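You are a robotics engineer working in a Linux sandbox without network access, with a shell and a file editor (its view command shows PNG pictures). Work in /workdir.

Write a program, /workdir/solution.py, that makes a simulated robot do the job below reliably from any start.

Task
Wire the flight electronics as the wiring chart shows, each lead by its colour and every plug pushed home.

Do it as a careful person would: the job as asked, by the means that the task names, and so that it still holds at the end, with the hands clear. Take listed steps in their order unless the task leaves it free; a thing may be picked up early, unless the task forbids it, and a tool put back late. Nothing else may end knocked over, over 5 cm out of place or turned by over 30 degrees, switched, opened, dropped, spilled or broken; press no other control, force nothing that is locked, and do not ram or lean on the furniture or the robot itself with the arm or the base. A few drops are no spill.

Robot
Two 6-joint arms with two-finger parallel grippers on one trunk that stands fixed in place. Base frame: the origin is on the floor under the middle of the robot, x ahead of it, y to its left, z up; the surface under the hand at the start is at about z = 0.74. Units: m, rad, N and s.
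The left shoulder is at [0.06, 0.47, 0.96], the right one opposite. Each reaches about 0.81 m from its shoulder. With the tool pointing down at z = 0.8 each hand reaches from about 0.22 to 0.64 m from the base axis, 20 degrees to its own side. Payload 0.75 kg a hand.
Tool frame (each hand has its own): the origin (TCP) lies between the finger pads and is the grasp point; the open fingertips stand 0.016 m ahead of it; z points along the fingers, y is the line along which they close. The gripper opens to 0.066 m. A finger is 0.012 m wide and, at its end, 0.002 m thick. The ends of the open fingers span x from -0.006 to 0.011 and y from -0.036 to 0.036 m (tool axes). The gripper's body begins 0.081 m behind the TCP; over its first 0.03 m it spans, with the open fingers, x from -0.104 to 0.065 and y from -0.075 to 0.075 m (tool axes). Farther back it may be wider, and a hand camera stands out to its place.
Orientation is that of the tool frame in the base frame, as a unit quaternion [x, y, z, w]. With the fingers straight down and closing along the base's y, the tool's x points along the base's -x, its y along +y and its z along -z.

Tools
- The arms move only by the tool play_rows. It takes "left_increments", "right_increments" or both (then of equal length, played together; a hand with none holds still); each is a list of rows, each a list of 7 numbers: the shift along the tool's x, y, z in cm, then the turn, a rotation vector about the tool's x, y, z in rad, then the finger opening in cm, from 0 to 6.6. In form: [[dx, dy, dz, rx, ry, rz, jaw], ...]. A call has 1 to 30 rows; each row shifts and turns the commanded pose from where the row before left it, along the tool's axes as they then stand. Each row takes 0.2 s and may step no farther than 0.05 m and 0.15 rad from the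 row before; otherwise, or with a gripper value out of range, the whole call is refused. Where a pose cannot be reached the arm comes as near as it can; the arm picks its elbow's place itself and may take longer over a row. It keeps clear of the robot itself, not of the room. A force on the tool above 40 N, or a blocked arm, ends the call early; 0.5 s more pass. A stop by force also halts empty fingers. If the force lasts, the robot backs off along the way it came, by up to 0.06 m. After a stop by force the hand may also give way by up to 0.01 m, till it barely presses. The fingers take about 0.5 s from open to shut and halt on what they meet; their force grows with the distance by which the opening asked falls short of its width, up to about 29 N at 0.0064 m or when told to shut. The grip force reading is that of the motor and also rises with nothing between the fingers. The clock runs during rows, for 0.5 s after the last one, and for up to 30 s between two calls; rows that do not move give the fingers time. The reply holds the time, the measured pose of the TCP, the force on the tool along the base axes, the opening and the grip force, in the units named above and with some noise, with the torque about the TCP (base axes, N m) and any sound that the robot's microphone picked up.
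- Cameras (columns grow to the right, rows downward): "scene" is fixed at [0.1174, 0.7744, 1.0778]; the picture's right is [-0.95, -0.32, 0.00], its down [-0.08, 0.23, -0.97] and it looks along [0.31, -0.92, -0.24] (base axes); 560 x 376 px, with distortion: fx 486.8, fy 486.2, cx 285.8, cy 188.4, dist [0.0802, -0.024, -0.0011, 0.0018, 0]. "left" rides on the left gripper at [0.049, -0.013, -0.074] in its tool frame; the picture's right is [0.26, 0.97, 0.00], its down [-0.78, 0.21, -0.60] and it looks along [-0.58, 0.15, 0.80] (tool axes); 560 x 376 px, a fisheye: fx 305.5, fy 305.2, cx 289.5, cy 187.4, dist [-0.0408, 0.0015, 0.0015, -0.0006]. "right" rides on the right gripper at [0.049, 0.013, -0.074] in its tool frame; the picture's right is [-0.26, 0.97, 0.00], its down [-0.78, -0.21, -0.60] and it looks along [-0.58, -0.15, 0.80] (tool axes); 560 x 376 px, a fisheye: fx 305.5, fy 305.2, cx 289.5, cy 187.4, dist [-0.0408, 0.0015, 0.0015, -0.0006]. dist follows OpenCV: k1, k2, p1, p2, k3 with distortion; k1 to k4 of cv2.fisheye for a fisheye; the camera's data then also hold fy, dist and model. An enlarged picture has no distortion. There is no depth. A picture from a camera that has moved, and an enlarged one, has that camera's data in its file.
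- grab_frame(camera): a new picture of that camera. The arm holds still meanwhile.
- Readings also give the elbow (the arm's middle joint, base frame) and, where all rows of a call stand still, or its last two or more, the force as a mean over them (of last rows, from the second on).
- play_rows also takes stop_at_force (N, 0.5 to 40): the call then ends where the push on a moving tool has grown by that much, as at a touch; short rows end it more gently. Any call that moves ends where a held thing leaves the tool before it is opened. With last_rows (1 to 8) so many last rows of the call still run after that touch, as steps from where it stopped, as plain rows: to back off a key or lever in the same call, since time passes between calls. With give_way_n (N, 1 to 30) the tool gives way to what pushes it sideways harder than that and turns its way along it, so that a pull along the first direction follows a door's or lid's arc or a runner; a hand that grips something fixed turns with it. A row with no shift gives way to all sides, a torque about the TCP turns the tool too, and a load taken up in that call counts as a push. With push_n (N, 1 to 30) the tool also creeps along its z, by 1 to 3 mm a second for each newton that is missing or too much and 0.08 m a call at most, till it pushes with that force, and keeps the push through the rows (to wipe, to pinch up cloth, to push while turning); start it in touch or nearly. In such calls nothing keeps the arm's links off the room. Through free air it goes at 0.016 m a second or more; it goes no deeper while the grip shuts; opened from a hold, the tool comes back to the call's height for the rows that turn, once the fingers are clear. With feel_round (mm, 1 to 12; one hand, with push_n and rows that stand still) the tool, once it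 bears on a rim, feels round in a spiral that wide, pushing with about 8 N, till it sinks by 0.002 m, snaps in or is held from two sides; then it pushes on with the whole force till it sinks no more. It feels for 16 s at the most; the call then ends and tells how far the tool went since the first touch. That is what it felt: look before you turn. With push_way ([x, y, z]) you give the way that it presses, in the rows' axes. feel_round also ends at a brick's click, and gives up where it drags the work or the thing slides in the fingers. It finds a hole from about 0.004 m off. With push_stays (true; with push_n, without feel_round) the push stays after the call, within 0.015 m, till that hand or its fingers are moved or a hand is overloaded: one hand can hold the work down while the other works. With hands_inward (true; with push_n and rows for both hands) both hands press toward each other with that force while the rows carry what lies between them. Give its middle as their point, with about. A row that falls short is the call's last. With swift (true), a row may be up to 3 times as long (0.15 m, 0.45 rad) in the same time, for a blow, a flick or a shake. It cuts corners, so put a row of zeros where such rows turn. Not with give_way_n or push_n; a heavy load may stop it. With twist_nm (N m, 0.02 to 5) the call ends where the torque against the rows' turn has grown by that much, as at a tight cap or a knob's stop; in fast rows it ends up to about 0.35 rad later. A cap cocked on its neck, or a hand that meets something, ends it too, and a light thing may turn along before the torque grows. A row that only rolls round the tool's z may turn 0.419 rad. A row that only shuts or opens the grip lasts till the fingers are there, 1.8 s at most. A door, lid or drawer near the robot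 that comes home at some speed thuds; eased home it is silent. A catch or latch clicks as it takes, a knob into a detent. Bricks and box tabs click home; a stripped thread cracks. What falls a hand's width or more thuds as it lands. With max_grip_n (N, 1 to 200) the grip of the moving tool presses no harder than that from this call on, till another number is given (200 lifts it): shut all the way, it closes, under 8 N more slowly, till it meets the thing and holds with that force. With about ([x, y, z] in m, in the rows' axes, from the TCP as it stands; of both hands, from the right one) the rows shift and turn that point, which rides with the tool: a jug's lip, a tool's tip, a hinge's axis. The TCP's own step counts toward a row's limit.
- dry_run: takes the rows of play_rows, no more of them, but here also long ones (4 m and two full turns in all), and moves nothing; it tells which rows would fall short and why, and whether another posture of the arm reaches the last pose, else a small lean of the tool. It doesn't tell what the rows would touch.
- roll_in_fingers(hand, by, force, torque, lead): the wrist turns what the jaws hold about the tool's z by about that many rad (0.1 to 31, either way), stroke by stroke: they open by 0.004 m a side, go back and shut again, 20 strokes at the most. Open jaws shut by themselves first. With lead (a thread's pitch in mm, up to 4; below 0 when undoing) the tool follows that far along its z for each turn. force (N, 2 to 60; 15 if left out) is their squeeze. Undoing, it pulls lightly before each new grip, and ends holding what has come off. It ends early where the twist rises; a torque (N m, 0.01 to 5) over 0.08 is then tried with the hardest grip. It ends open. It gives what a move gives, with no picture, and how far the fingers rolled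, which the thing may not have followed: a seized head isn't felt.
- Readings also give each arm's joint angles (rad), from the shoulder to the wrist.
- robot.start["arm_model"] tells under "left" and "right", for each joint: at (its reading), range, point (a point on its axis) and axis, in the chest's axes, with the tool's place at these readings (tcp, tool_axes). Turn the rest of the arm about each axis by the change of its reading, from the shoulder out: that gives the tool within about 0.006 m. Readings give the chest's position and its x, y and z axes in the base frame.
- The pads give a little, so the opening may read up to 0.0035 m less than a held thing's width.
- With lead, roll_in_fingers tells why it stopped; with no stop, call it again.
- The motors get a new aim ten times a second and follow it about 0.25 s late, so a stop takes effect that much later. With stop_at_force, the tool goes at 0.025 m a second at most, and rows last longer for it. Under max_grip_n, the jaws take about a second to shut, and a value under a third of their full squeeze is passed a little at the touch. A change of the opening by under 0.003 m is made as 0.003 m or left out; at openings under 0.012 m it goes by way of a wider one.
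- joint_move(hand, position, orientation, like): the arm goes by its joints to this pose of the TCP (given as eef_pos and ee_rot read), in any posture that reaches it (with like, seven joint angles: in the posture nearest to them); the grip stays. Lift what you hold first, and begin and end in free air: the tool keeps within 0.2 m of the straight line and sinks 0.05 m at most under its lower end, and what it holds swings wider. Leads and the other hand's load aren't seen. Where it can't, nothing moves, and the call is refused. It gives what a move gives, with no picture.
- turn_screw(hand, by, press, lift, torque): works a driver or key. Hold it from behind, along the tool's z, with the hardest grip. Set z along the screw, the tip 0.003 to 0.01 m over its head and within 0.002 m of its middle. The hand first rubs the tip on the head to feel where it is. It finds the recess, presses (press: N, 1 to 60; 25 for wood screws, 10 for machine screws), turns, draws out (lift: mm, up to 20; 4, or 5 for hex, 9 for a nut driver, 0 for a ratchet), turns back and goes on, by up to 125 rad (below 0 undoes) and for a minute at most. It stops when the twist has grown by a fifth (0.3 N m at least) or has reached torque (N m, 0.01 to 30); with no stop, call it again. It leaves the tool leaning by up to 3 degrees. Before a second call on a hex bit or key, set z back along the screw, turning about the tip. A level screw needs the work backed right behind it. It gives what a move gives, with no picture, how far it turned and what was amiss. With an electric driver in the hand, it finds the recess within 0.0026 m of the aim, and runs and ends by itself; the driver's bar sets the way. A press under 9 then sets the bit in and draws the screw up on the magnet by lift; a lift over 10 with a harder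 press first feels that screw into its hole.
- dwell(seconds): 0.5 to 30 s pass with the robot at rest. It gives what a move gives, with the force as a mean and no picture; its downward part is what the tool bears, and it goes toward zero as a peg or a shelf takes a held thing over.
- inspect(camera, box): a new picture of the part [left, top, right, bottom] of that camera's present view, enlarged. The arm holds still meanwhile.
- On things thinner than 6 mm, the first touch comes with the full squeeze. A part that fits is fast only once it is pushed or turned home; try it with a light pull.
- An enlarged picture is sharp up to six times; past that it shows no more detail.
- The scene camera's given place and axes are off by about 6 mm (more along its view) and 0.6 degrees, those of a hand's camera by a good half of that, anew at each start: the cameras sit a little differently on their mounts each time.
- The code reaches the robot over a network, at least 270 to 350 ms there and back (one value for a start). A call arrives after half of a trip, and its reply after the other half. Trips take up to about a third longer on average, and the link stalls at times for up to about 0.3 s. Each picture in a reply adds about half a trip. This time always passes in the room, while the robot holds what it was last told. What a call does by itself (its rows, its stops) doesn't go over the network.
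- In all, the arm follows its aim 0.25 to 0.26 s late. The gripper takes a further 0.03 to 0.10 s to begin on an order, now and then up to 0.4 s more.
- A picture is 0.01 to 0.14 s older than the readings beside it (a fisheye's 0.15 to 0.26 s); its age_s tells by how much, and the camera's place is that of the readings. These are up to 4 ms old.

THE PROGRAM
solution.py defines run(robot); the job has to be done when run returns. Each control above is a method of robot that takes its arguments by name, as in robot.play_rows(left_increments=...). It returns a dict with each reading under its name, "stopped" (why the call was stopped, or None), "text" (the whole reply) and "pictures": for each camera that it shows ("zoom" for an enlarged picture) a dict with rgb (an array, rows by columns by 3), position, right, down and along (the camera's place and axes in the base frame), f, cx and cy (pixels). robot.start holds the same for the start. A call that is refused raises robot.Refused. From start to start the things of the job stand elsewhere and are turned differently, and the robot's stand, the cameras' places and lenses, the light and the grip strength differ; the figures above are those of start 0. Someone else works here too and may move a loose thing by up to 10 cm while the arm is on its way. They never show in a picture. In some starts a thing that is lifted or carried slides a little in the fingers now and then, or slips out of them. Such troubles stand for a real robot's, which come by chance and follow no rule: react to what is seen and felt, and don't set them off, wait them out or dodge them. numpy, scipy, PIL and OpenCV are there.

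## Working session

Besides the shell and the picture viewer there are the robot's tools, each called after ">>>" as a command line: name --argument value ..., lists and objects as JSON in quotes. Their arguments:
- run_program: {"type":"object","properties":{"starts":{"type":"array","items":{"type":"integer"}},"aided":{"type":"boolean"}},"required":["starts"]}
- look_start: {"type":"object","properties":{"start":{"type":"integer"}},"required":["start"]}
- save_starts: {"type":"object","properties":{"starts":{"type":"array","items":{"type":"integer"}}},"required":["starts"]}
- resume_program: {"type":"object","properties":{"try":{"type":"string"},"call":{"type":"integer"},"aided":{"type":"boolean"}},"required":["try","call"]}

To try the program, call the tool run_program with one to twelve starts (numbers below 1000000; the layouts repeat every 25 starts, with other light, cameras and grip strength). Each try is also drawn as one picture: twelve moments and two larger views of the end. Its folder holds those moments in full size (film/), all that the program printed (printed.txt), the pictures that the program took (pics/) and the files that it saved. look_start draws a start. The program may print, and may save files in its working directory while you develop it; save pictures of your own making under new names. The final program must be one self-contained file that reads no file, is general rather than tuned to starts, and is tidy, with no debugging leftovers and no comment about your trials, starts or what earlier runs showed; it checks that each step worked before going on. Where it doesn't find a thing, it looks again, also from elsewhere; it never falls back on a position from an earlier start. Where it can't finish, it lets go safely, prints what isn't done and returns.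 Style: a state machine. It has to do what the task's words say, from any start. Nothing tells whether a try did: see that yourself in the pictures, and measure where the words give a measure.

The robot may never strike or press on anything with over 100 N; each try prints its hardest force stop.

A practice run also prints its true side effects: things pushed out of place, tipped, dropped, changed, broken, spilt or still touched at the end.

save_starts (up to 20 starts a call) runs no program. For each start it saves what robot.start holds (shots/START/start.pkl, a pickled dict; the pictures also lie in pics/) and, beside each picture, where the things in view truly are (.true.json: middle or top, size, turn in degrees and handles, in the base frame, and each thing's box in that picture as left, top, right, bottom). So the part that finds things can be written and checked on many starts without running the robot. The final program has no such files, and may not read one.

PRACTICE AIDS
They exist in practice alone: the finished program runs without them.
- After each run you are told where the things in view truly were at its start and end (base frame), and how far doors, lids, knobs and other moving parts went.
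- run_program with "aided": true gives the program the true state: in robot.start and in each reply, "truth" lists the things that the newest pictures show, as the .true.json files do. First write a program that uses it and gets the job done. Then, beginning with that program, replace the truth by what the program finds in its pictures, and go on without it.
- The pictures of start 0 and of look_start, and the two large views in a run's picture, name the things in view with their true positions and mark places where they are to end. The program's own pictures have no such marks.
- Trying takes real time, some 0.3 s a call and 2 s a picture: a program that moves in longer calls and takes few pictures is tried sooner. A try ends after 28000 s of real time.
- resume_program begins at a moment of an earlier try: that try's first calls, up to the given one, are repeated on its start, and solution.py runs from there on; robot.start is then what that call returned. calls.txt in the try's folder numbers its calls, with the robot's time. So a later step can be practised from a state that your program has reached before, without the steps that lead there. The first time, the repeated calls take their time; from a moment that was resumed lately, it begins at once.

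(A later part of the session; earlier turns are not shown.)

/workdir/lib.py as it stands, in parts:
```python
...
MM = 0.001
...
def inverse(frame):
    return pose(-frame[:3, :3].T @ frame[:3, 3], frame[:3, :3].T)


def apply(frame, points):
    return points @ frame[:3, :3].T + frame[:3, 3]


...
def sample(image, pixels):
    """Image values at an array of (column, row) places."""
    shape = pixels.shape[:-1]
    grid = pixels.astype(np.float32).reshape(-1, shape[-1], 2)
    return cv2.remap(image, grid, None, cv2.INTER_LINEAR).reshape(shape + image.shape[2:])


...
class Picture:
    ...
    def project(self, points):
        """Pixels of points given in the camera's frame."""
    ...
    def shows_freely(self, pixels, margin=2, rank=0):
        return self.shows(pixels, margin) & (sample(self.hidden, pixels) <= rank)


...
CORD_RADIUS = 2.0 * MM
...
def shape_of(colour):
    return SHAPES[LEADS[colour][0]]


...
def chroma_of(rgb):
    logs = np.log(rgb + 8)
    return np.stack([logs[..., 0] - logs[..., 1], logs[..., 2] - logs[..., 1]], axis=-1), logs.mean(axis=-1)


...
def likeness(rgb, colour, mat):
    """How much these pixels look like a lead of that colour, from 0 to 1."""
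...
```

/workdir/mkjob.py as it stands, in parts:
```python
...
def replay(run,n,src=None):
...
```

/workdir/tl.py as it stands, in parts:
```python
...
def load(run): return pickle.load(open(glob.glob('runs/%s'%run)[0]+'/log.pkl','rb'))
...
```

```bash
cd /workdir && grep -nE "order|lying|spot|found|grasp|=====|hover|close|gripped" runs/020_start1/trace.txt | awk -F: '{$1="";print}' | awk '$1>=230 && $1<=395' | cut -c1-190
```

```text
 235 order g0>1 0.0 b1>1 0.0 b0>0 0.0 g1>0 0.2 r0>0 1.1
 235 ===== green FLIGHT COMPUTER RANGE 
 238 lying {'green'  [(-110, 95, 10), (-114, 0, 50)], 'blue'  [(-51, 261, 0), (-65, 205, 0)], 'red'  [(-115, -177, 50)]}
 238 found [-94.8 99.2 4.5 -0.0 -0.1 14.2] 0.99
 238 grasp left pitch 25 station 18 opening 25.2 aside 0.0 spare 19.9 
 238 STATE hover
 240 hover [-88.8 96.5 14.1 0.0 0.0 13.3] 1.00
 242 close [-90.1 95.8 14.4 -0.4 -0.4 13.1] 0.98
 244 gripped [0.6 -0.2 -0.3 -0.3 -0.2 0.4] width 9.7
 265 ===== green FLIGHT COMPUTER RANGE (retake)
 269 gripped [-0.1 -0.8 0.5 -0.4 -0.4 -0.4] width 9.7
 283 order b1>1 0.0 b0>0 0.0 g0>0 0.2 r0>0 1.1
 283 ===== blue FLIGHT COMPUTER GPS 
 285 lying {'green'  [(-114, 0, 50)], 'blue'  [(-51, 263, 0), (-57, 204, -10)], 'red'  [(-115, -177, 50)]}
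 285 found [-40.9 204.4 1.9 0.4 0.0 -5.1] 0.95
 285 grasp left pitch 40 station 18 opening 31.3 aside 0.0 spare 16.9 
 285 STATE hover
 287 hover [-33.0 192.1 13.0 -1.9 -1.3 -7.1] 0.99
 289 close [-36.4 193.4 13.9 -0.5 -0.4 -7.1] 0.87
 292 gripped [1.3 -0.6 0.4 -0.4 -0.2 0.0] width 16.0
 311 order b0>0 0.0 g0>0 0.2 r0>0 1.1
 311 ===== blue POSITIONING UNIT DATA 
 313 lying {'green'  [(-114, 0, 50)], 'blue'  [(-51, 257, 20)], 'red'  [(-115, -177, 50)]}
 313 found [-37.3 264.5 2.7 -0.7 -0.5 24.5] 0.98
 313 grasp left pitch 15 station 18 opening 31.3 aside 0.0 spare 16.9 
 313 STATE hover
 315 hover [-37.2 266.7 8.0 -0.1 -1.0 24.4] 0.87
 317 close [-38.5 265.8 8.6 -0.1 -0.4 24.2] 0.97
 319 gripped [1.9 -0.9 -0.1 -0.1 -0.2 0.4] width 16.0
 341 order g0>0 0.2 r0>0 1.1
 341 ===== green RANGE FINDER DATA 
 343 lying {'green'  [(-63, -57, 40)], 'red'  [(-120, -187, 40)]}
 343 order g0>0 6.0 r0>0 1.2
 343 ===== green RANGE FINDER DATA 
 345 lying {'green'  [(-51, -50, 40)], 'red'  [(-118, -188, 40)]}
 345 found [-40.9 -42.0 5.7 0.0 -0.1 42.3] 1.00
 345 spot [-65.0 -18.0] 0.33
 345 grasp right pitch 15 station 34 opening 21.0 aside 0.0 spare 22.0 relay
 345 STATE hover
 348 hover [-64.5 -55.5 9.1 0.6 -2.0 40.7] 0.97
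 350 close [-65.2 -52.9 10.1 -0.6 0.0 40.7] 0.99
 352 gripped [3.8 -1.7 0.3 -0.0 -0.5 -0.7] width 3.5
 355 order g0>0 0.0 r0>0 1.2
 355 ===== green RANGE FINDER DATA 
 358 lying {'green'  [(-61, -17, 60)], 'red'  [(-120, -186, 40)]}
 358 found [-50.2 -5.6 0.4 -7.9 11.5 51.6] 1.00
 358 spot [-65.0 -5.6] 0.29
 358 grasp right pitch 25 station 18 opening 25.2 aside 0.0 spare 19.9 relay
 358 STATE hover
 361 hover [-58.9 -15.1 -3.2 -8.0 17.4 47.9] 1.00
 363 close [-60.0 -11.9 -1.3 1.1 22.1 46.7] 0.99
 365 gripped [-0.8 -0.6 0.3 -0.2 -0.2 -0.8] width 9.5
 368 order g0>0 0.0 r0>0 1.2
 368 ===== green RANGE FINDER DATA 
 371 lying {'green'  [(-67, -13, 30)], 'red'  [(-120, -187, 40)]}
 371 found [-55.1 -6.5 1.8 -3.5 15.0 24.8] 0.96
 371 spot [-65.0 -6.5] 0.28
 371 grasp right pitch 25 station 18 opening 25.2 aside 0.0 spare 19.9 relay
 371 STATE hover
 374 hover [-61.2 -9.6 2.0 -3.2 16.7 24.4] 0.98
 376 close [-62.2 -8.6 2.5 -4.2 16.9 24.7] 1.00
 378 gripped [1.5 2.0 0.2 -0.2 0.0 0.0] width 9.2
 381 order g0>0 0.0 r0>0 1.2
 381 ===== green RANGE FINDER DATA 
 384 lying {'green'  [(-66, -10, 20)], 'red'  [(-121, -187, 40)]}
 384 found [-53.3 -7.2 0.9 -2.0 13.0 16.0] 0.96
 384 spot [-65.0 -7.2] 0.29
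 384 grasp right pitch 25 station 18 opening 25.2 aside 0.0 spare 19.9 relay
 384 STATE hover
 387 hover [-58.6 -8.9 2.9 -2.2 15.9 15.7] 0.98
 389 close [-60.3 -8.5 4.0 -3.2 16.6 16.0] 0.99
 391 gripped [1.4 0.7 1.3 -0.0 -0.3 0.1] width 9.7
 394 order g0>0 0.0 r0>0 1.2
 394 ===== green RANGE FINDER DATA 
```

View /workdir/runs/020_start1/film.png

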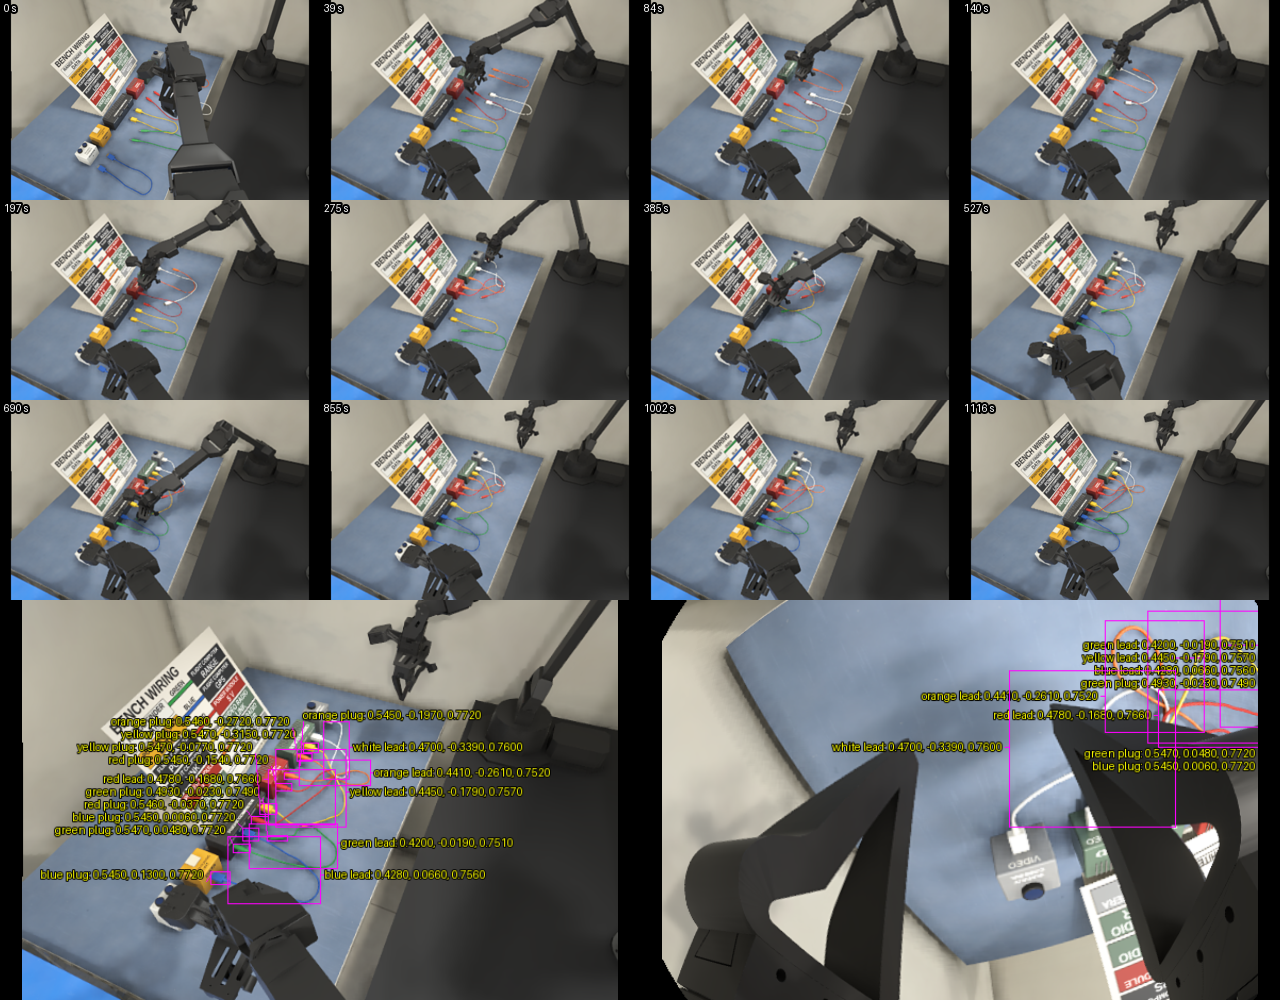

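```bash
cd /workdir && grep TEXT runs/020_start1/trace.txt | awk '$1>300' | cut -c1-250; cat dev.py; grep -E "order|lying|spot|found|grasp|=====|hover|close|gripped|TEXT" runs/020_start2/trace.txt | grep -v STATE| awk '$1>=19 && $1<=250' | cut -c1-200
```

```text
306   TEXT t=504  heard: snap
336   TEXT t=552  heard: snap
499   TEXT t=967  heard: snap
550   TEXT t=1051 stopped in row 1 (right hand): the force on the tool passed its limit at 40 N (the readings are from after the stop); the commanded pose is now the measured one stopped in row 1 (right hand): the force on the tool passed its limit a

# ======== development wrapper ========
import pickle, time, io, glob, traceback
np.set_printoptions(suppress=True,precision=1,linewidth=250)
LOG=[]; TRACE=io.StringIO(); REPLAY=None; REC=None; LIMIT=900
def fmt(x):
    if isinstance(x,np.ndarray):
        if x.shape==(4,4): x=np.r_[x[:3,3]*1000,turn_of(x[:3,:3])/DEG]
        elif x.shape==(6,) and np.abs(x[:3]).max()<0.3 and np.abs(x).max()<1: x=x*[1e3,1e3,1e3,57.3,57.3,57.3]
        return '['+' '.join('%.1f'%v for v in x.ravel())+']'
    return str(x)
def note(*a): print(REC.n if REC else 0,*map(fmt,a),file=TRACE)
class Rec:
    def __init__(s,r):
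        s.r=r; s.n=0; s.Refused=r.Refused; s.start=r.start; s.old=[]
        if REPLAY:
            s.start,L=pickle.load(open(glob.glob('/workdir/runs/%s/log.pkl'%REPLAY[0])[0],'rb')); s.old=L[:REPLAY[1]]
        s.last=s.start
    def __getattr__(s,name):
        def f(**k):
            if s.n>=LIMIT: raise RuntimeError('call limit')
            if s.n<len(s.old):
                n0,k0,o,_=s.old[s.n]; assert n0==name,(s.n,n0,name)
                for key in k:
                    if key.endswith('increments') and (np.shape(k[key])!=np.shape(k0.get(key)) or not np.allclose(k[key],k0[key],atol=2e-3)): note('REPLAY DIFFERS')
                k=k0
            else: o=getattr(s.r,name)(**k)
            s.n+=1
            if 'clock' in o:
                s.last=o
                extra=[l for l in o['text'].split('\n') if not l.startswith(('left','right','chest','clock','stops so'))]
                if extra or o['stopped']: note('  TEXT t=%.0f'%o['clock'],o['stopped'] or '',' / '.join(extra)[:260])
            LOG.append((name,k,o,s.last))
            return o
        return f
    def save(s): pickle.dump((s.start,LOG),open('log.pkl','wb')); open('trace.txt','w').write(TRACE.getvalue())
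final_run=run
def run(robot):
    global REC
    REC=Rec(robot)
    try: final_run(REC)
    except Exception: print(traceback.format_exc()[-120:]); note(traceback.format_exc())
    finally: REC.save()
19 lying {'green': [(-80, 113, 10), (-75, 56, 0)], 'blue': [(-44, 270, -10), (-54, 214, -10)], 'red': [(-78, -140, -20), (-107, -187, -30)], 'yellow': [(-98, -44, 0), (-95, -97, 0)], 'orange': [(-142,
21 lying {'green': [(-80, 113, 10), (-75, 56, 0)], 'blue': [(-44, 270, -10), (-54, 214, -10)], 'red': [(-78, -140, -20), (-107, -187, -30)], 'yellow': [(-98, -44, 0), (-95, -97, 0)], 'orange': [(-144,
21 order w0>0:0.0 o1>1:0.0 y0>0:0.0 g1>1:0.0 b1>1:0.0 r1>0:0.0 y1>1:0.0 o0>0:0.0 r0>1:0.0 w1>1:1.3 b0>0:0.0 g0>0:0.4
21 ===== white SURVEY CAMERA VIDEO (aside)
23 lying {'green': [(-80, 113, 10), (-75, 56, 0)], 'blue': [(-44, 270, -10), (-54, 214, -10)], 'red': [(-78, -140, -20), (-107, -187, -30)], 'yellow': [(-98, -44, 0), (-95, -97, 0)], 'orange': [(-141,
23 found [-118.9 -322.6 2.7 -1.4 19.8 -8.1] 0.88
23 spot [-80.0 -406.6] 0.17
23 grasp right pitch 15 station 18 opening 33.4 aside 0.0 spare 15.8 relay
25 hover [-110.8 -322.8 2.9 1.2 -1.4 -5.4] 0.54
27 close [-118.6 -321.0 8.3 0.3 -2.3 -6.1] 0.90
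29 close [-119.1 -320.9 8.3 0.3 -1.9 -6.1] 0.97
31 gripped [0.7 -0.6 -1.2 -0.1 -0.1 -0.2] width 17.7
34 order w1>0:0.0 y0>0:0.0 g1>1:0.0 b1>1:0.0 r1>0:0.0 b0>0:0.0 g0>0:0.4 o0>0:0.0 w0>1:0.2 o1>1:0.3 y1>1:0.0 r0>1:0.0
34 ===== white VIDEO RADIO VIDEO 
36 lying {'green': [(-80, 113, 10), (-75, 56, 0)], 'blue': [(-44, 270, -10), (-54, 214, -10)], 'red': [(-78, -140, -20), (-104, -186, -20)], 'yellow': [(-98, -44, 0), (-95, -97, 0)], 'orange': [(-141,
36 found [-81.6 -406.6 5.7 0.1 0.1 -1.6] 0.80
36 grasp right pitch 15 station 18 opening 33.4 aside 0.0 spare 15.8 
38 hover [-80.7 -405.9 8.1 -0.1 -1.7 -1.0] 0.88
40 close [-80.5 -406.0 8.4 0.1 -1.9 -0.9] 0.79
42 gripped [1.5 -0.3 0.3 -0.0 -0.2 -0.2] width 17.7
58   TEXT t=100  heard: snap
63 order y0>0:0.0 r0>0:0.0 g1>1:0.0 b1>1:0.0 r1>1:0.0 o0>0:0.0 w0>1:0.1 o1>1:0.4 y1>1:0.0 b0>0:0.0 g0>0:0.4
63 ===== yellow FLIGHT COMPUTER LINK 
65 lying {'green': [(-80, 113, 10), (-75, 56, 0)], 'blue': [(-44, 270, -10), (-54, 214, -10)], 'red': [(-78, -140, -20), (-106, -187, -30)], 'yellow': [(-98, -44, 0), (-97, -97, 0)], 'orange': [(-141,
65 found [-83.0 -42.6 4.3 -1.0 -0.1 3.4] 0.92
65 grasp right pitch 20 station 18 opening 31.2 aside 0.0 spare 16.9 
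67 hover [-84.1 -40.8 10.0 0.2 -0.1 4.1] 0.97
69 close [-83.9 -41.2 9.7 0.1 -0.2 4.2] 0.91
71 gripped [1.4 0.8 -0.3 0.1 -0.1 -0.3] width 15.8
87   TEXT t=144  heard: snap
94 lying {'green': [(-80, 113, 10), (-75, 56, 0)], 'blue': [(-44, 270, -10), (-54, 214, -10)], 'red': [(-78, -140, -20), (-106, -187, -30)], 'yellow': [(-97, -97, 0)], 'orange': [(-147, -363, -20), (-
94 order r1>0:0.0 g1>1:0.0 b1>1:0.0 b0>0:0.0 g0>0:0.4 o0>0:0.0 w0>1:0.0 o1>1:0.4 y0>1:0.0 r0>1:0.0
94 ===== red FLIGHT COMPUTER POWER 
96 lying {'green': [(-80, 113, 10), (-75, 56, 0)], 'blue': [(-44, 270, -10), (-54, 214, -10)], 'red': [(-80, -138, -20), (-102, -189, -30)], 'yellow': [(-97, -97, 0)], 'orange': [(-156, -355, 150)], '
96 found [-89.3 -194.3 3.8 0.0 0.1 -25.7] 1.00
96 grasp right pitch 25 station 18 opening 26.2 aside 0.0 spare 19.4 
98 hover [-90.2 -194.3 6.1 0.1 -0.0 -24.8] 0.95
100 close [-91.1 -194.4 7.2 -1.0 -1.3 -24.9] 0.91
102 gripped [0.3 1.0 1.5 0.5 -0.2 -0.1] width 10.3
116   TEXT t=192  heard: snap
123 lying {'green': [(-80, 113, 10), (-75, 56, 0)], 'blue': [(-44, 270, -10), (-54, 214, -10)], 'red': [(-80, -138, -20)], 'yellow': [(-97, -97, 0)], 'orange': [(-142, -367, -20), (-158, -420, -20)], 
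123 order o0>0:0.0 w0>1:0.1 o1>1:0.4 y0>1:0.0 r0>1:0.0 g1>1:0.0 b1>1:0.0 b0>0:0.0 g0>0:0.4
123 ===== orange POWER MODULE 12 V 
125 lying {'green': [(-80, 113, 10), (-75, 56, 0)], 'blue': [(-44, 270, -10), (-54, 214, -10)], 'red': [(-80, -138, -20)], 'yellow': [(-97, -97, 0)], 'orange': [(-143, -366, -20), (-158, -420, -20)], 
125 found [-128.1 -370.6 6.1 0.0 0.2 -17.4] 0.76
125 grasp right pitch 15 station 18 opening 26.2 aside 0.0 spare 19.4 
127 hover [-127.5 -370.4 5.7 -0.0 -0.9 -16.9] 0.84
129 close [-127.6 -370.6 5.9 0.6 -0.9 -16.9] 0.88
131 gripped [2.3 0.0 1.2 0.1 -0.2 -0.3] width 10.5
134   TEXT t=227  heard: pop
176 ===== orange POWER MODULE 12 V (retake)
180 gripped [0.8 0.6 0.6 -0.2 0.2 -0.4] width 10.7
191   TEXT t=308  heard: snap
198 lying {'green': [(-80, 113, 10), (-75, 56, 0)], 'blue': [(-44, 270, -10), (-54, 214, -10)], 'red': [(-80, -138, -20)], 'yellow': [(-97, -97, 0)], 'orange': [(-158, -420, -20)], 'white': [(-124, -2
198 order w1>1:0.0 w0>0:0.1 o0>1:0.4 y0>1:0.0 r0>1:0.0 g1>1:0.0 b1>1:0.0 b0>0:0.0 g0>0:0.4
198 ===== white SURVEY CAMERA VIDEO 
200 lying {'green': [(-80, 113, 10), (-75, 56, 0)], 'blue': [(-44, 270, -10), (-54, 214, -10)], 'red': [(-84, -141, -40)], 'yellow': [(-97, -97, 0)], 'orange': [(-156, -421, -60)], 'white': [(-124, -2
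200 found [-9.2 -326.1 3.4 0.6 -0.3 -34.7] 0.76
200 grasp right pitch 25 station 18 opening 33.4 aside 0.0 spare 15.8 
202 hover [-11.1 -326.1 5.4 -0.5 -1.7 -34.8] 0.94
204 close [-11.1 -326.0 5.9 -0.5 -1.4 -34.8] 0.96
206 gripped [-0.5 1.2 -0.4 0.5 -0.6 -0.4] width 17.7
235   TEXT t=373  heard: snap
240 order w0>0:0.1 o0>1:0.3 r0>1:0.2 y0>1:0.2 g1>1:0.0 b1>1:0.0 b0>0:0.0 g0>0:0.4
240 ===== white VIDEO RADIO VIDEO 
242 lying {'green': [(-80, 113, 10), (-75, 56, 0)], 'blue': [(-44, 270, -10), (-54, 214, -10)], 'red': [(-84, -141, -40)], 'yellow': [(-97, -97, 0)], 'orange': [(-157, -416, -60)], 'white': [(-125, -2
242 found [-134.4 -273.6 4.7 0.0 0.2 -122.8] 0.58
242 grasp right pitch 15 station 18 opening 33.4 aside 0.0 spare 15.8 
244 hover [-154.2 -281.6 5.8 -0.1 -0.4 -131.3] 0.10
244 order w0>0:0.6 o0>1:0.4 r0>1:0.2 y0>1:0.2 g1>1:0.0 b1>1:0.0 b0>0:0.0 g0>0:0.4
244 ===== white VIDEO RADIO VIDEO 
246 lying {'green': [(-80, 113, 10), (-75, 56, 0)], 'blue': [(-44, 270, -10), (-54, 214, -10)], 'red': [(-84, -141, -40)], 'yellow': [(-97, -97, 0)], 'orange': [(-156, -419, -60)], 'white': [(-123, -2
246 found [-134.3 -274.7 4.3 0.1 0.2 -122.4] 0.54
246 grasp right pitch 15 station 18 opening 33.4 aside 0.0 spare 15.8 
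248 hover [-153.8 -281.0 -0.1 12.3 18.3 -131.2] 0.23
248 order w0>0:0.6 o0>1:0.3 r0>1:0.2 y0>1:0.2 g1>1:0.0 b1>1:0.0 b0>0:0.0 g0>0:0.4
248 ===== white VIDEO RADIO VIDEO 
250 lying {'green': [(-80, 113, 10), (-75, 56, 0)], 'blue': [(-44, 270, -10), (-54, 214, -10)], 'red': [(-84, -141, -40)], 'yellow': [(-97, -97, 0)], 'orange': [(-156, -419, -60)], 'white': [(-123, -2
250 found [-133.5 -274.7 3.2 0.0 0.3 -122.5] 0.55
250 grasp right pitch 15 station 18 opening 33.4 aside 0.0 spare 15.8 
```

```bash
cd /workdir && cat showlog.py; python3 showlog.py 020_start2 3 420 123 125 127 129 242 244 2>&1 | tail -3
```

```text
import sys,pickle,cv2,numpy as np,glob
# showlog.py run cols size call...
run=glob.glob('runs/%s*'%sys.argv[1])[0]; cols,size=int(sys.argv[2]),int(sys.argv[3])
s,L=pickle.load(open(run+'/log.pkl','rb')); T=[]
for c in map(int,sys.argv[4:]):
    o=L[c-1][2]
    if not o.get('pictures'): print('no picture at',c); continue
    p=list(o['pictures'].values())[-1]; im=np.ascontiguousarray(p['rgb'][::-1,::-1,::-1]); f=size/im.shape[1]
    im=cv2.resize(im,None,fx=f,fy=f,interpolation=cv2.INTER_AREA if f<1 else cv2.INTER_CUBIC); cv2.putText(im,str(c),(3,16),0,0.6,(0,255,255),2); T.append(im)
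rows=[]
for i in range(0,len(T),cols):
    r=T[i:i+cols]; c=np.zeros((max(t.shape[0] for t in r),size*cols,3),np.uint8)
    for j,t in enumerate(r): c[:t.shape[0],j*size:j*size+t.shape[1]]=t[:,:size]
    rows.append(c)
cv2.imwrite('tmp/a.png',np.vstack(rows))
```

View /workdir/tmp/a.png

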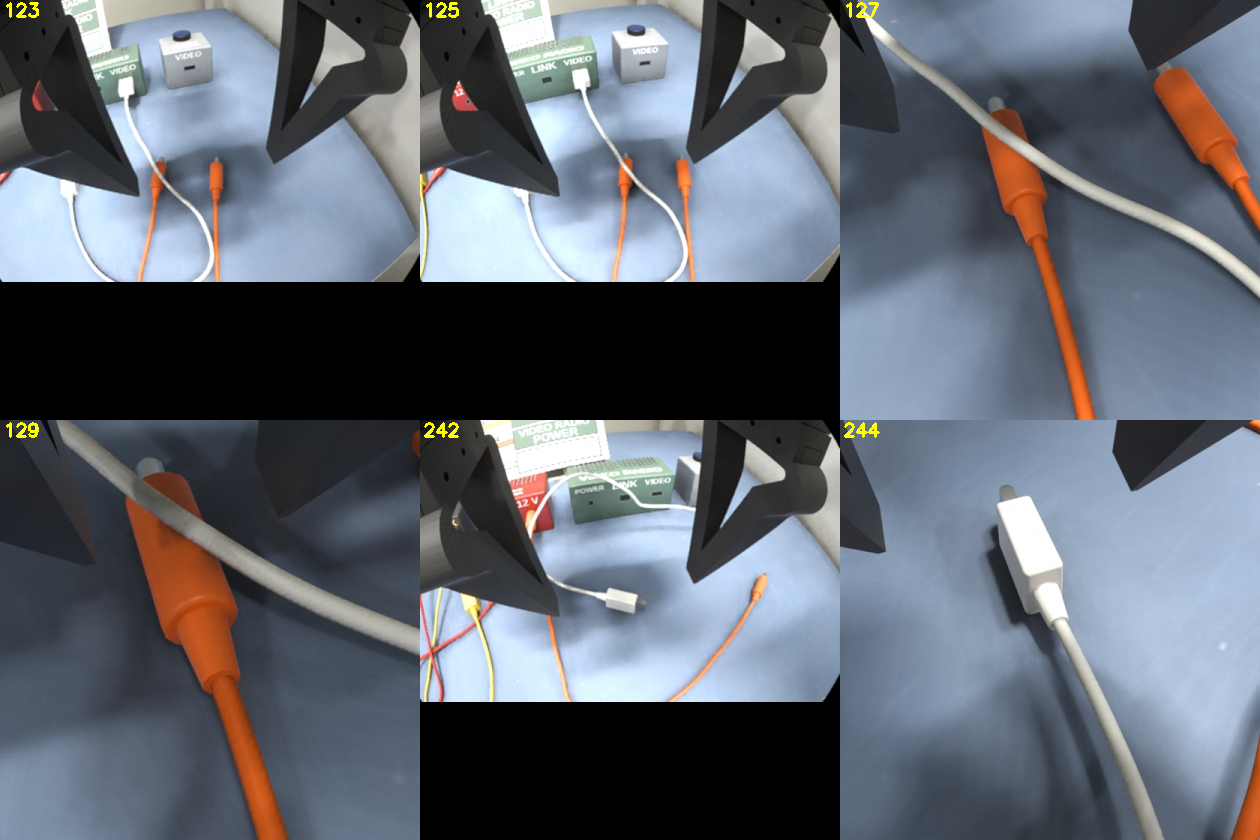

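```bash
cd /workdir && sed -n 1,78p src/g_plan.py; cat src/d_plug.py
```

```text
# ---------------------------------------------------------------------------------------------
# Grasps: where and how to take a plug.
# ---------------------------------------------------------------------------------------------

CARRY_HEIGHT = 0.062   # of a carried plug
TRAVEL_HEIGHT = 0.10   # of the empty tool
STAGING_GAP = 0.045    # from here the mat is behind a held plug in the picture
MAT_CLEARANCE = 2.8 * MM  # of the open fingertips, which come forward as they shut
FINGER_ROOM = 4.5 * MM  # a finger's end needs this much free mat beside a plug
BEST_STATION = 18 * MM
PLUGGING_STATIONS = np.array([15, 18, 21]) * MM
MOVING_STATIONS = np.array([9, 12, 15, 18, 21, 24, 34, 50]) * MM
PLUGGING_PITCHES = np.arange(15, 46, 5) * DEG
MOVING_PITCHES = np.array([15, 5, 25, 35, 45]) * DEG
ALL_CLEAR = {BEST_STATION: (0.03, 0.03)}


def middle_of(plug):
    return apply(plug, np.array([-0.015, 0, 0]))


def at_socket(port, depth=None, up=0.0):
    """The plug's pose with its nose this deep in the socket (home if not given)."""
    nose = SHAPES[port.kind].nose
    return pose(port.place + [0 if depth is None else depth - nose, 0, up])


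def way_in(port):
    """The poses through which a carried plug comes to its socket."""
    return [at_socket(port, -STAGING_GAP, up=CARRY_HEIGHT - SOCKET_HEIGHT),
            at_socket(port, -STAGING_GAP, up=0.004), at_socket(port)]


def raised(place, height):
    """The tool drawn back along its fingers till it stands that much higher."""
    return shifted(place, height / place[2, 2] * place[:3, 2])


def strikes(place, opening, ports):
    """Whether the gripper would touch the units, the chart behind them, the wall or the plugs in these ports."""
    fingers = [finger_corners(opening, side) for side in (-1, 1)]
    fingers += [(corners[4:] + corners[:-4]) / 2 for corners in fingers]
    x, y, z = apply(place, np.vstack([GRIPPER_BODY] + fingers)).T
    if np.any((x > -0.002) & (z < UNIT_HEIGHT + 0.018) | (x > 0.045 + 0.17 * z) | (y < MAT_ENDS[0])):
        return True
    for port in ports:
        shape = SHAPES[port.kind]
        x, y, z = apply(inverse(place), port.place - np.outer(np.arange(0, 0.052, 0.004), EX)).T
        front, back, _, outer = (np.interp(-z, -FINGER[:, 0], column) for column in FINGER.T[1:])
        radius = np.where(np.arange(len(x)) * 0.004 < shape.length, shape.width / 2, 0.004) + 0.001
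        if np.any((z < FINGERTIP[2] + radius) & (x > front - 0.005) & (x < back + 0.005)
                  & (np.abs(y) < opening / 2 + outer + radius)):
            return True
    return False


def clutter(picture, colour, points):
    """How much the picture shows other leads, and the lead of that colour, at a grid of points."""
    pixels = picture.project(apply(inverse(picture.camera), points))
    rgb, seen = sample(picture.rgb, pixels), picture.shows_freely(pixels) & (points[..., 0] < -0.006)
    others = np.max([likeness(rgb, other, picture.mat) for other in LEADS if other != colour], axis=0)
    return others * seen, likeness(rgb, colour, picture.mat) * seen


def free_room(picture, colour, plug, stations):
    """For each station along a lying plug, how far the mat is free to the right and left of its axis."""
    shape, cell = shape_of(colour), 0.5 * MM
    along, aside = np.meshgrid(np.arange(-0.08, 0.01, cell), np.arange(-0.03, 0.0301, cell), indexing="ij")
    points = apply(plug, np.stack([along, aside, 0 * along + CORD_RADIUS - shape.height / 2], axis=-1))
    others, own = clutter(picture, colour, points)
    taken = np.maximum(others, own * ((along > shape.back) | (np.abs(aside) > 0.012))) > 0.7
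    taken = cv2.morphologyEx(taken.astype(np.uint8), cv2.MORPH_OPEN, np.ones((4, 4), np.uint8)) > 0
    room = {}
    for station in stations:
        blocked = aside[taken & (np.abs(along + station) < 0.009)]
        room[station] = -blocked[blocked <= 0].max(initial=-0.03), blocked[blocked >= 0].min(initial=0.03)
    return room

# ---------------------------------------------------------------------------------------------
# Plugs. Plug frame: origin in the middle of the shoulder, x along the nose, z up as it lies.
# ---------------------------------------------------------------------------------------------

CORD_RADIUS = 2.0 * MM


class Shape:
    """A kind of plug, in mm: a round or flat body with a boot behind it and a nose in front."""

    def __init__(self, kind, length, width, height, nose, rounding):
        self.length, self.width, self.height, self.nose = np.array([length, width, height, nose]) * MM
        self.back = -(self.length + 12 * MM)
        mouth_width, mouth_height, self.is_round = MOUTHS[kind]
        self.tip = np.array([[x, y * mouth_width * MM / 2, z * mouth_height * MM / 2]
                             for x in (0, self.nose) for y in (-1, 1) for z in (-1, 1)])
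        self.body = self.rounded_body(rounding * MM)
        self.boot = np.vstack([self.ring(-self.length, 4.05 * MM), self.ring(self.back, 2.6 * MM)])
        self.cord = np.vstack([self.ring(self.back, 1.15 * CORD_RADIUS),
                               self.ring(self.back - 8 * MM, 1.5 * CORD_RADIUS)])

    @staticmethod
    def ring(x, radius):
        angles = np.arange(32) * np.pi / 16
        return np.c_[np.full(32, x), radius * np.cos(angles), radius * np.sin(angles)]

    def rounded_body(self, rounding):
        arc = np.linspace(0, np.pi / 2, 4)
        if self.is_round:
            return np.vstack([self.ring(-self.length / 2 + end * (self.length / 2 - rounding * (1 - np.sin(a))),
                                        self.width / 2 - rounding * (1 - np.cos(a)))
                              for end in (-1, 1) for a in arc])
        octant = np.array([[np.cos(a) * np.cos(b), np.cos(a) * np.sin(b), np.sin(a)] for a in arc for b in arc])
        core = np.array([self.length, self.width, self.height]) / 2 - rounding
        signs = np.array([[a, b, c] for a in (-1, 1) for b in (-1, 1) for c in (-1, 1)])
        return (signs[:, None] * (core + rounding * octant)).reshape(-1, 3) - [self.length / 2, 0, 0]


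SHAPES = {"jack": Shape("jack", 28.4, 11.2, 11.2, 12, 0.5), "barrel": Shape("barrel", 28.2, 12.2, 12.2, 8, 0.6),
          "flat": Shape("flat", 28.4, 17.3, 10.2, 8, 1.4), "square": Shape("square", 28.0, 17.2, 13.2, 11, 1.5),
          "video": Shape("video", 28.2, 19.4, 10.5, 8, 1.4)}

# Each lead: its kind of plug, and its hue and least saturation against the mat.
LEADS = {"green": ("jack", -135, 32, 0.35), "blue": ("flat", 130, 35, 0.22),
         "red": ("barrel", -9, 19, 0.45), "orange": ("barrel", -45, 18, 0.45),
         "yellow": ("square", -80, 18, 0.45), "white": ("video", None, None, None)}


def shape_of(colour):
    return SHAPES[LEADS[colour][0]]


def ramp(values, middle, width):
    return np.clip((values - middle) / width + 0.5, 0, 1)


def chroma_of(rgb):
    logs = np.log(rgb + 8)
    return np.stack([logs[..., 0] - logs[..., 1], logs[..., 2] - logs[..., 1]], axis=-1), logs.mean(axis=-1)


def mat_tint(picture):
    """The mat's chroma in a plain picture from above, whose upper middle it fills."""
    width, height = picture.size
    return np.median(chroma_of(picture.rgb[:height // 4, width // 4:3 * width // 4].reshape(-1, 3))[0], axis=0)


def mat_colour(picture, tint):
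    """The mat's chroma and its brightness in this picture."""
    chroma, level = chroma_of(cv2.blur(picture.rgb, (5, 5))[:picture.size[1] // 2:4, ::4].reshape(-1, 3))
    alike = (np.linalg.norm(chroma - tint, axis=1) < 0.08) & (level > 4.0)
    return tint, np.percentile(level[alike], 70) if alike.sum() > 50 else 4.9


def likeness(rgb, colour, mat):
    """How much these pixels look like a lead of that colour, from 0 to 1."""
    chroma, level = chroma_of(rgb)
    chroma = chroma - mat[0]
    _, hue, leeway, least = LEADS[colour]
    saturation = np.linalg.norm(chroma, axis=-1)
    if hue is None:
        paler = 1.5 * (chroma[..., 0] - chroma[..., 1]) + 0.7 * np.maximum(level - mat[1], -0.12)
        return ramp(paler, 0.26, 0.25) * ramp(-saturation, -0.36, 0.12)
    off_hue = np.abs(wrapped(np.arctan2(chroma[..., 1], chroma[..., 0]) - hue * DEG)) / DEG
    return ramp(saturation, least, 0.8 * least) * ramp(-off_hue, -leeway, 10)


def plug_template(shape, yaw, cell):
    """Weights round a lying plug's middle: positive on its body, boot and cord, negative beside them."""
    steps = np.arange(-round(0.046 / cell), round(0.046 / cell) + 1) * cell
    x, y = np.meshgrid(steps, steps, indexing="ij")
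    along = x * np.cos(yaw) + y * np.sin(yaw) - shape.length / 2
    aside = np.abs(y * np.cos(yaw) - x * np.sin(yaw))
    half = shape.width / 2
    body = (along < 0) & (along > -shape.length)
    tail = (along <= -shape.length) & (along > shape.back - 0.012)
    zones = [(0.45, body & (aside < half) & (aside > 0.003)), (0.35, body & (aside <= 0.003)),
             (0.2, tail & (aside < 0.0025)),
             (-0.5, (along < 0) & (along > shape.back) & (aside > half + 0.004) & (aside < half + 0.008)),
             (-0.25, tail & (along < -shape.length - 0.004) & (aside > 0.006) & (aside < 0.011)),
             (-0.3, (along > 0.005) & (along < 0.025) & (aside < half))]
    return sum(weight * zone / zone.sum() for weight, zone in zones).astype(np.float32)


def spot_plugs(picture, colour, middle, span, yaws=np.arange(36) * 10 * DEG, least=0.42):
    """Plugs of that colour that lie on the mat within `span` of a place, as (score, pose), best first."""
    shape, cell = shape_of(colour), 1.2 * MM
    count = round((span + 0.046) / cell)
    steps = np.arange(-count, count + 1) * cell
    x, y = np.meshgrid(middle[0] + steps[middle[0] + steps < 0.035], middle[1] + steps, indexing="ij")
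    pixels = picture.project(apply(inverse(picture.camera), np.stack([x, y, 0 * x + shape.height / 2], axis=-1)))
    on_mat = x + (x - picture.camera[0, 3]) * shape.height / 2 / picture.camera[2, 3] < -0.003
    on_mat &= (y > MAT_ENDS[0]) & (y < MAT_ENDS[1])
    alike = likeness(sample(picture.rgb, pixels), colour, picture.mat) * on_mat * picture.shows_freely(pixels)
    templates = [plug_template(shape, yaw, cell) for yaw in yaws]
    border, found = len(templates[0]) // 2, []
    while len(found) < 2 and min(alike.shape) > 2 * border and alike.sum() * cell ** 2 > 1e-4:
        scores = np.array([cv2.matchTemplate(alike.astype(np.float32), template, cv2.TM_CCORR)
                           for template in templates])
        if scores.max() < least:
            break
        k, row, column = highest(scores)
        centre = [x[row + border, 0], y[0, column + border], shape.height / 2]
        plug = pose(centre, turn(yaws[k] * EZ)) @ pose(shape.length / 2 * EX)
        found.append((float(scores.max()), plug))
        along, aside, _ = np.moveaxis(apply(inverse(plug), np.stack([x, y, 0 * x], axis=-1)), -1, 0)
        alike[(along < 0.008) & (along > shape.back) & (np.abs(aside) < shape.width / 2 + 0.003)] = 0
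    return found


def silhouette(picture, shape, plug, count=150):
    """Points of the outline of a plug's body and boot, its pose given in the camera's frame.

    Each point lies between two corners of the model. Returns their numbers, its share of the way
    between them and the outward normals in the picture.
    """
    corners = np.vstack([shape.body, shape.boot, shape.cord])
    pixels = picture.project(apply(plug, corners))
    starts = np.cumsum([0, len(shape.body), len(shape.boot), len(shape.cord)])
    hulls = [first + cv2.convexHull(pixels[first:last].astype(np.float32), returnPoints=False)[:, 0]
             for first, last in zip(starts, starts[1:])]
    lengths = [np.linalg.norm(pixels[np.roll(hull, -1)] - pixels[hull], axis=1) for hull in hulls]
    spacing = max((lengths[0].sum() + lengths[1].sum()) / count, 1.5)
    found = []
    for part in (0, 1):
        hull, ends = hulls[part], np.cumsum(lengths[part])
        marks = np.arange(spacing / 2, ends[-1], spacing)
        side = np.searchsorted(ends, marks)
        first, second = hull[side], np.roll(hull, -1)[side]
        share = 1 - (ends[side] - marks) / lengths[part][side]
        run = pixels[second] - pixels[first]
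        places = pixels[first] + share[:, None] * run
        normals = unit(run[:, ::-1] * [1, -1])
        normals *= np.sign(((places - pixels[hull].mean(axis=0)) * normals).sum(axis=1))[:, None]
        others = [pixels[other].astype(np.float32) for k, other in enumerate(hulls) if k != part]
        free = [all(cv2.pointPolygonTest(other, tuple(map(float, place)), True) < -0.4 * spacing for other in others)
                for place in places]
        found.append((first[free], second[free], share[free], normals[free]))
    return [np.concatenate(column) for column in zip(*found)]


def on_model(shape, first, second, share):
    corners = np.vstack([shape.body, shape.boot])
    return corners[first] + share[:, None] * (corners[second] - corners[first])


def colour_edges(picture, colour, middle, normals, reach, is_close=False):
    """Along each normal, where that colour ends; and whether it clearly does.

    Once the guess is close, a change of shade counts too where the background has the same colour.
    """
    stride = max(reach / 6, 0.6)
    lines = middle[:, None] + (stride * np.arange(-11, 12))[:, None] * normals[:, None]
    rgb = sample(picture.rgb, lines)
    alike = likeness(rgb, colour, picture.mat)
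    sums = np.cumsum(np.c_[np.zeros(len(rgb)), alike], axis=1)
    at = np.arange(5, 18)
    steps = ((sums[:, at - 1] - sums[:, at - 5]) - (sums[:, at + 6] - sums[:, at + 2])) / 4
    change = np.linalg.norm(np.sqrt(rgb[:, at + 1] + 6) - np.sqrt(rgb[:, at - 1] + 6), axis=-1)
    steps[is_close & (alike.min(axis=1) > 0.5) & (change.max(axis=1) > 0.35 + 2 * np.median(change, axis=1))] = 1
    clear = steps.max(axis=1, keepdims=True)
    best = np.argmax(change * (steps > 0.7 * clear) * (0.5 + steps), axis=1)
    near = np.abs(np.arange(13) - best[:, None]) <= 1
    place, height = crest(np.where(near, change, 0))
    found = picture.shows(lines).all(axis=1) & (clear[:, 0] > 0.4) & (height > 0)
    return middle + ((place - 6) * stride)[:, None] * normals, found


def fit_plug(picture, colour, camera, prior, covariance, reach, rank=0):
    """Fits a plug's pose to its outline, from a guess good to about `reach`. Both poses are in one frame.

    Returns the pose and the share of the outline in sight that matches.
    """
    shape, view, plug = shape_of(colour), inverse(camera), prior
    for reach in np.geomspace(reach, 0.45 * MM, 2 + int(2.2 * np.log(reach / (0.45 * MM)))):
        first, second, share, normals = silhouette(picture, shape, view @ plug)
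        points = on_model(shape, first, second, share)
        gain = picture.focal[0] / np.linalg.norm(apply(view @ plug, points).mean(axis=0))
        middle = picture.project(apply(view @ plug, points))
        in_sight = picture.shows_freely(middle[None], 8, rank)[0]
        edges, found = colour_edges(picture, colour, middle, normals, reach * gain, reach < MM)
        by_nose = (points[:, 0] > -MM) & (np.abs(points[:, 1]) < shape.tip[:, 1].max())
        found &= in_sight & ~(by_nose & (reach > 1.5 * MM) & (colour == "white"))
        if found.sum() < 12:
            return prior, 0.0
        sigma = 1.5 * np.hypot(0.5, 0.1 * MM * gain)

        def residuals(frame):
            offsets = picture.project(apply(view @ frame, points[found])) - edges[found]
            return (offsets * normals[found]).sum(axis=1) / sigma

        plug = fit_pose(residuals, plug, prior, covariance, max(1.5, 0.6 * reach * gain / sigma), 2)[0]
    return plug, float((np.abs(residuals(plug)) < 1.35).sum() / max(in_sight.sum(), 0.6 * len(points)))


def hide_plug(picture, shape, plug, margin):
    """Marks a plug, its pose given in the camera's frame, as covering what is behind it."""
    for part in (shape.tip, shape.body, shape.boot, shape.cord):
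        picture.hide(apply(plug, part), margin)


def hide_other_leads(picture, colour, margin):
    """Marks whatever has another lead's colour, and so many pixels round it, as covered."""
    others = np.max([likeness(picture.rgb, other, picture.mat) for other in LEADS if other != colour], axis=0)
    solid = cv2.morphologyEx((others > 0.85).astype(np.uint8), cv2.MORPH_OPEN, np.ones((margin, margin), np.uint8))
    picture.hidden = np.maximum(picture.hidden, cv2.dilate(solid, np.ones((2 * margin + 1,) * 2, np.uint8)))


def fit_lying(picture, colour, plug, doubt, reach):
    """Fits a plug that lies level on the mat, or partly on a cord; `doubt` is the covariance of the guess."""
    level = pose(plug[:3, 3], turn(heading(plug[:3, 0]) * EZ))
    fitted, match = fit_plug(picture, colour, picture.camera, level, doubt, reach)
    if match < 0.85:
        tilted = fit_plug(picture, colour, picture.camera, level, doubt + spread(2 * MM, 6 * DEG), reach)
        if tilted[1] > match + 0.08 and tilted[0][2, 2] > np.cos(30 * DEG):
            return tilted
    return fitted, match
```

```bash
cd /workdir && cat mkjob.py fake.py; cat build.sh ed.py; grep -E "rooms" runs/020_start2/trace.txt | head -5 | cut -c1-250
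```

```text
# rebuild a Job by replaying a log through lib (no robot):  job=replay(run,n)
import pickle,glob,sys
import numpy as np
def replay(run,n,src=None):
    d=glob.glob('/workdir/runs/%s*'%run)[0]
    s,L=pickle.load(open(d+'/log.pkl','rb'))
    G={'__name__':'sol'}; exec(compile(open(src or d+'/solution.py').read(),'solution.py','exec'),G)
    class Stop(Exception): pass
    class R:
        Refused=KeyError; start=s; i=0
        def __getattr__(r,name):
            def f(**k):
                if r.i>=n: raise Stop()
                assert L[r.i][0]==name,(r.i,name); r.i+=1; return L[r.i-1][2]
            return f
    job=G['Job'](R())
    try: job.run()
    except Stop: pass
    return job,G,L
# offline replay of a logged run through the current solution.py:  fake.py RUN [n]
import sys,pickle,glob,os
src=open('/workdir/solution.py').read(); run=sys.argv[1]
s,L=pickle.load(open(glob.glob('/workdir/runs/%s/log.pkl'%run)[0],'rb'))
G={'__name__':'sol'}; exec(compile(src,'solution.py','exec'),G)
G['REPLAY']=(run,int(sys.argv[2]) if len(sys.argv)>2 else len(L))
class R:
    Refused=Exception; start=s
G['Rec'].save=lambda s: open('/workdir/tmp/trace.txt','w').write(G['TRACE'].getvalue())
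G['run'](R())
#!/bin/bash
# build.sh -> lib.py + solution.py with dev wrapper;  build.sh final -> clean solution.py
cd /workdir
cat src/a_*.py src/[c-y]_*.py > tmp/body.py
cat src/[a-y]_*.py > lib.py; echo -e "\ndef note(*a): pass" >> lib.py
if [ "$1" == final ]; then cat src/[a-y]_*.py | grep -v '^ *note(' > solution.py
else cat src/[a-y]_*.py dev.py > solution.py; fi
python3 -m py_compile solution.py && rm -rf __pycache__
def sub(fn,a,b):
    fn='/workdir/src/'+[f for f in __import__('os').listdir('/workdir/src') if f.startswith(fn)][0]
    s=open(fn).read(); assert s.count(a)==1,(fn,a[:60],s.count(a)); open(fn,'w').write(s.replace(a,b))
def between(fn,a,b,new):
    fn='/workdir/src/'+[f for f in __import__('os').listdir('/workdir/src') if f.startswith(fn)][0]
    s=open(fn).read(); assert s.count(a)==1,(a,s.count(a)); i=s.index(a); j=s.index(b,i+1) if b else len(s); open(fn,'w').write(s[:i]+new+s[j:])
23 rooms [30.0 30.0 30.0 30.0 30.0 30.0 30.0 30.0 30.0 30.0 30.0 30.0 30.0 30.0 30.0 30.0]
36 rooms [30.0 30.0 30.0 30.0 30.0 30.0 30.0 30.0 30.0 30.0 30.0 30.0 30.0 30.0 15.5 30.0]
65 rooms [30.0 30.0 30.0 30.0 30.0 30.0 30.0 30.0 30.0 30.0 30.0 30.0 30.0 30.0 30.0 30.0]
96 rooms [30.0 30.0 30.0 30.0 30.0 30.0 30.0 30.0 30.0 30.0 30.0 30.0 30.0 30.0 30.0 30.0]
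125 rooms [30.0 30.0 30.0 30.0 30.0 30.0 30.0 30.0 30.0 30.0 30.0 30.0 30.0 30.0 30.0 30.0]
```

```bash
cd /workdir && cat > t_room.py <<'E'
import sys,cv2,numpy as np,mkjob
run,n=sys.argv[1],int(sys.argv[2])
job,G,L=mkjob.replay(run,n); globals().update({k:v for k,v in G.items() if not k.startswith('__') and k!='run'})
pic=job.view; plug=job.plug; colour=job.lead.colour; shape=shape_of(colour); cell=0.5*MM
plug=job.lead.loose[job.number]
along, aside = np.meshgrid(np.arange(-0.08, 0.01, cell), np.arange(-0.03, 0.0301, cell), indexing="ij")
points = apply(plug, np.stack([along, aside, 0 * along + CORD_RADIUS - shape.height / 2], axis=-1))
px=pic.project(apply(inverse(pic.camera), points)); rgb=sample(pic.rgb,px)
w=likeness(rgb,'white',pic.mat); seen=pic.shows_freely(px)
print(pic.mat)
ch,lv=chroma_of(rgb); ch=ch-pic.mat[0]
T=[rgb[...,::-1],np.dstack([w*255]*3),np.dstack([seen*255.]*3),np.dstack([np.clip(1.5*(ch[...,0]-ch[...,1])*400+60,0,255)]*3),np.dstack([np.clip(np.linalg.norm(ch,axis=-1)*500,0,255)]*3)]
cv2.imwrite('tmp/a.png',cv2.resize(np.hstack([t[::-1,::-1] for t in T]).astype(np.uint8),None,fx=2,fy=2))
E
time python3 t_room.py 020_start2 125
```

```text
(array([-0.1,  0.1], dtype=float32), np.float32(5.4746876))
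real	0m20.861s
user	0m20.683s
sys	0m0.432s
```

View /workdir/tmp/a.png

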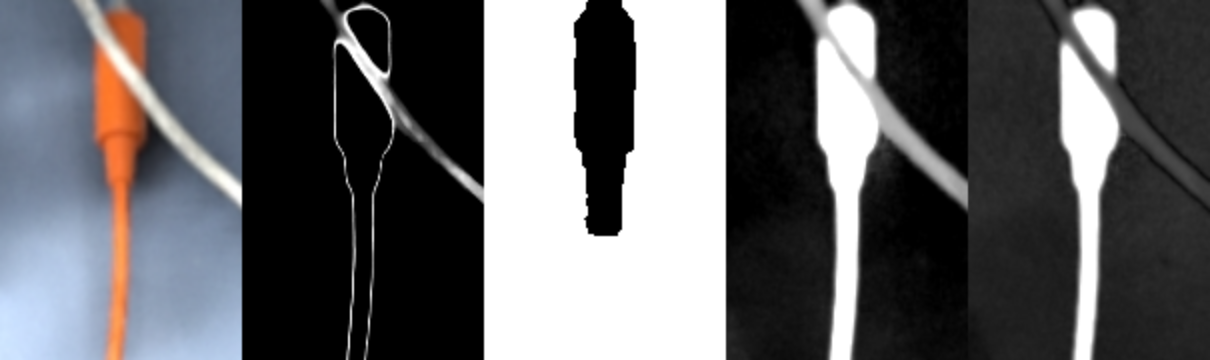

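```bash
cd /workdir && cat > t_tone.py <<'E'
import pickle,glob,numpy as np,cv2,lib
T=[]
for run in ['016_start%d'%k for k in (1,2,3,4,5,6,7,8,9,10,11,12)]:
    s,L=pickle.load(open('runs/%s/log.pkl'%run,'rb'))
    for side in('right','left'):
        P=[o['pictures'][side]['rgb'] for n,k,o,_ in L if n=='grab_frame' and side in o['pictures']][:3]
        rgb=np.vstack([cv2.blur(p.astype(np.float32),(3,3))[:200].reshape(-1,3) for p in P]); ch,lv=lib.chroma_of(rgb)
        b=ch[:,1]-ch[:,0]
        H=np.histogram2d(-b,lv,bins=[140,200],range=[[-0.55,0.15],[4.2,5.6]])[0]
        im=np.clip(np.log1p(H)*45,0,255).astype(np.uint8); im=cv2.cvtColor(im,cv2.COLOR_GRAY2BGR); im[110,::3]=(0,0,255); im[50,::3]=(0,255,0);im[:,-1]=(255,0,0)
        cv2.putText(im,run[9:]+side[0],(3,12),0,0.4,(0,255,255),1); T.append(im)
cv2.imwrite('tmp/a.png',np.vstack([np.hstack(T[i:i+6]) for i in range(0,24,6)]))
E
python3 t_tone.py
```

```text
(no output)
```

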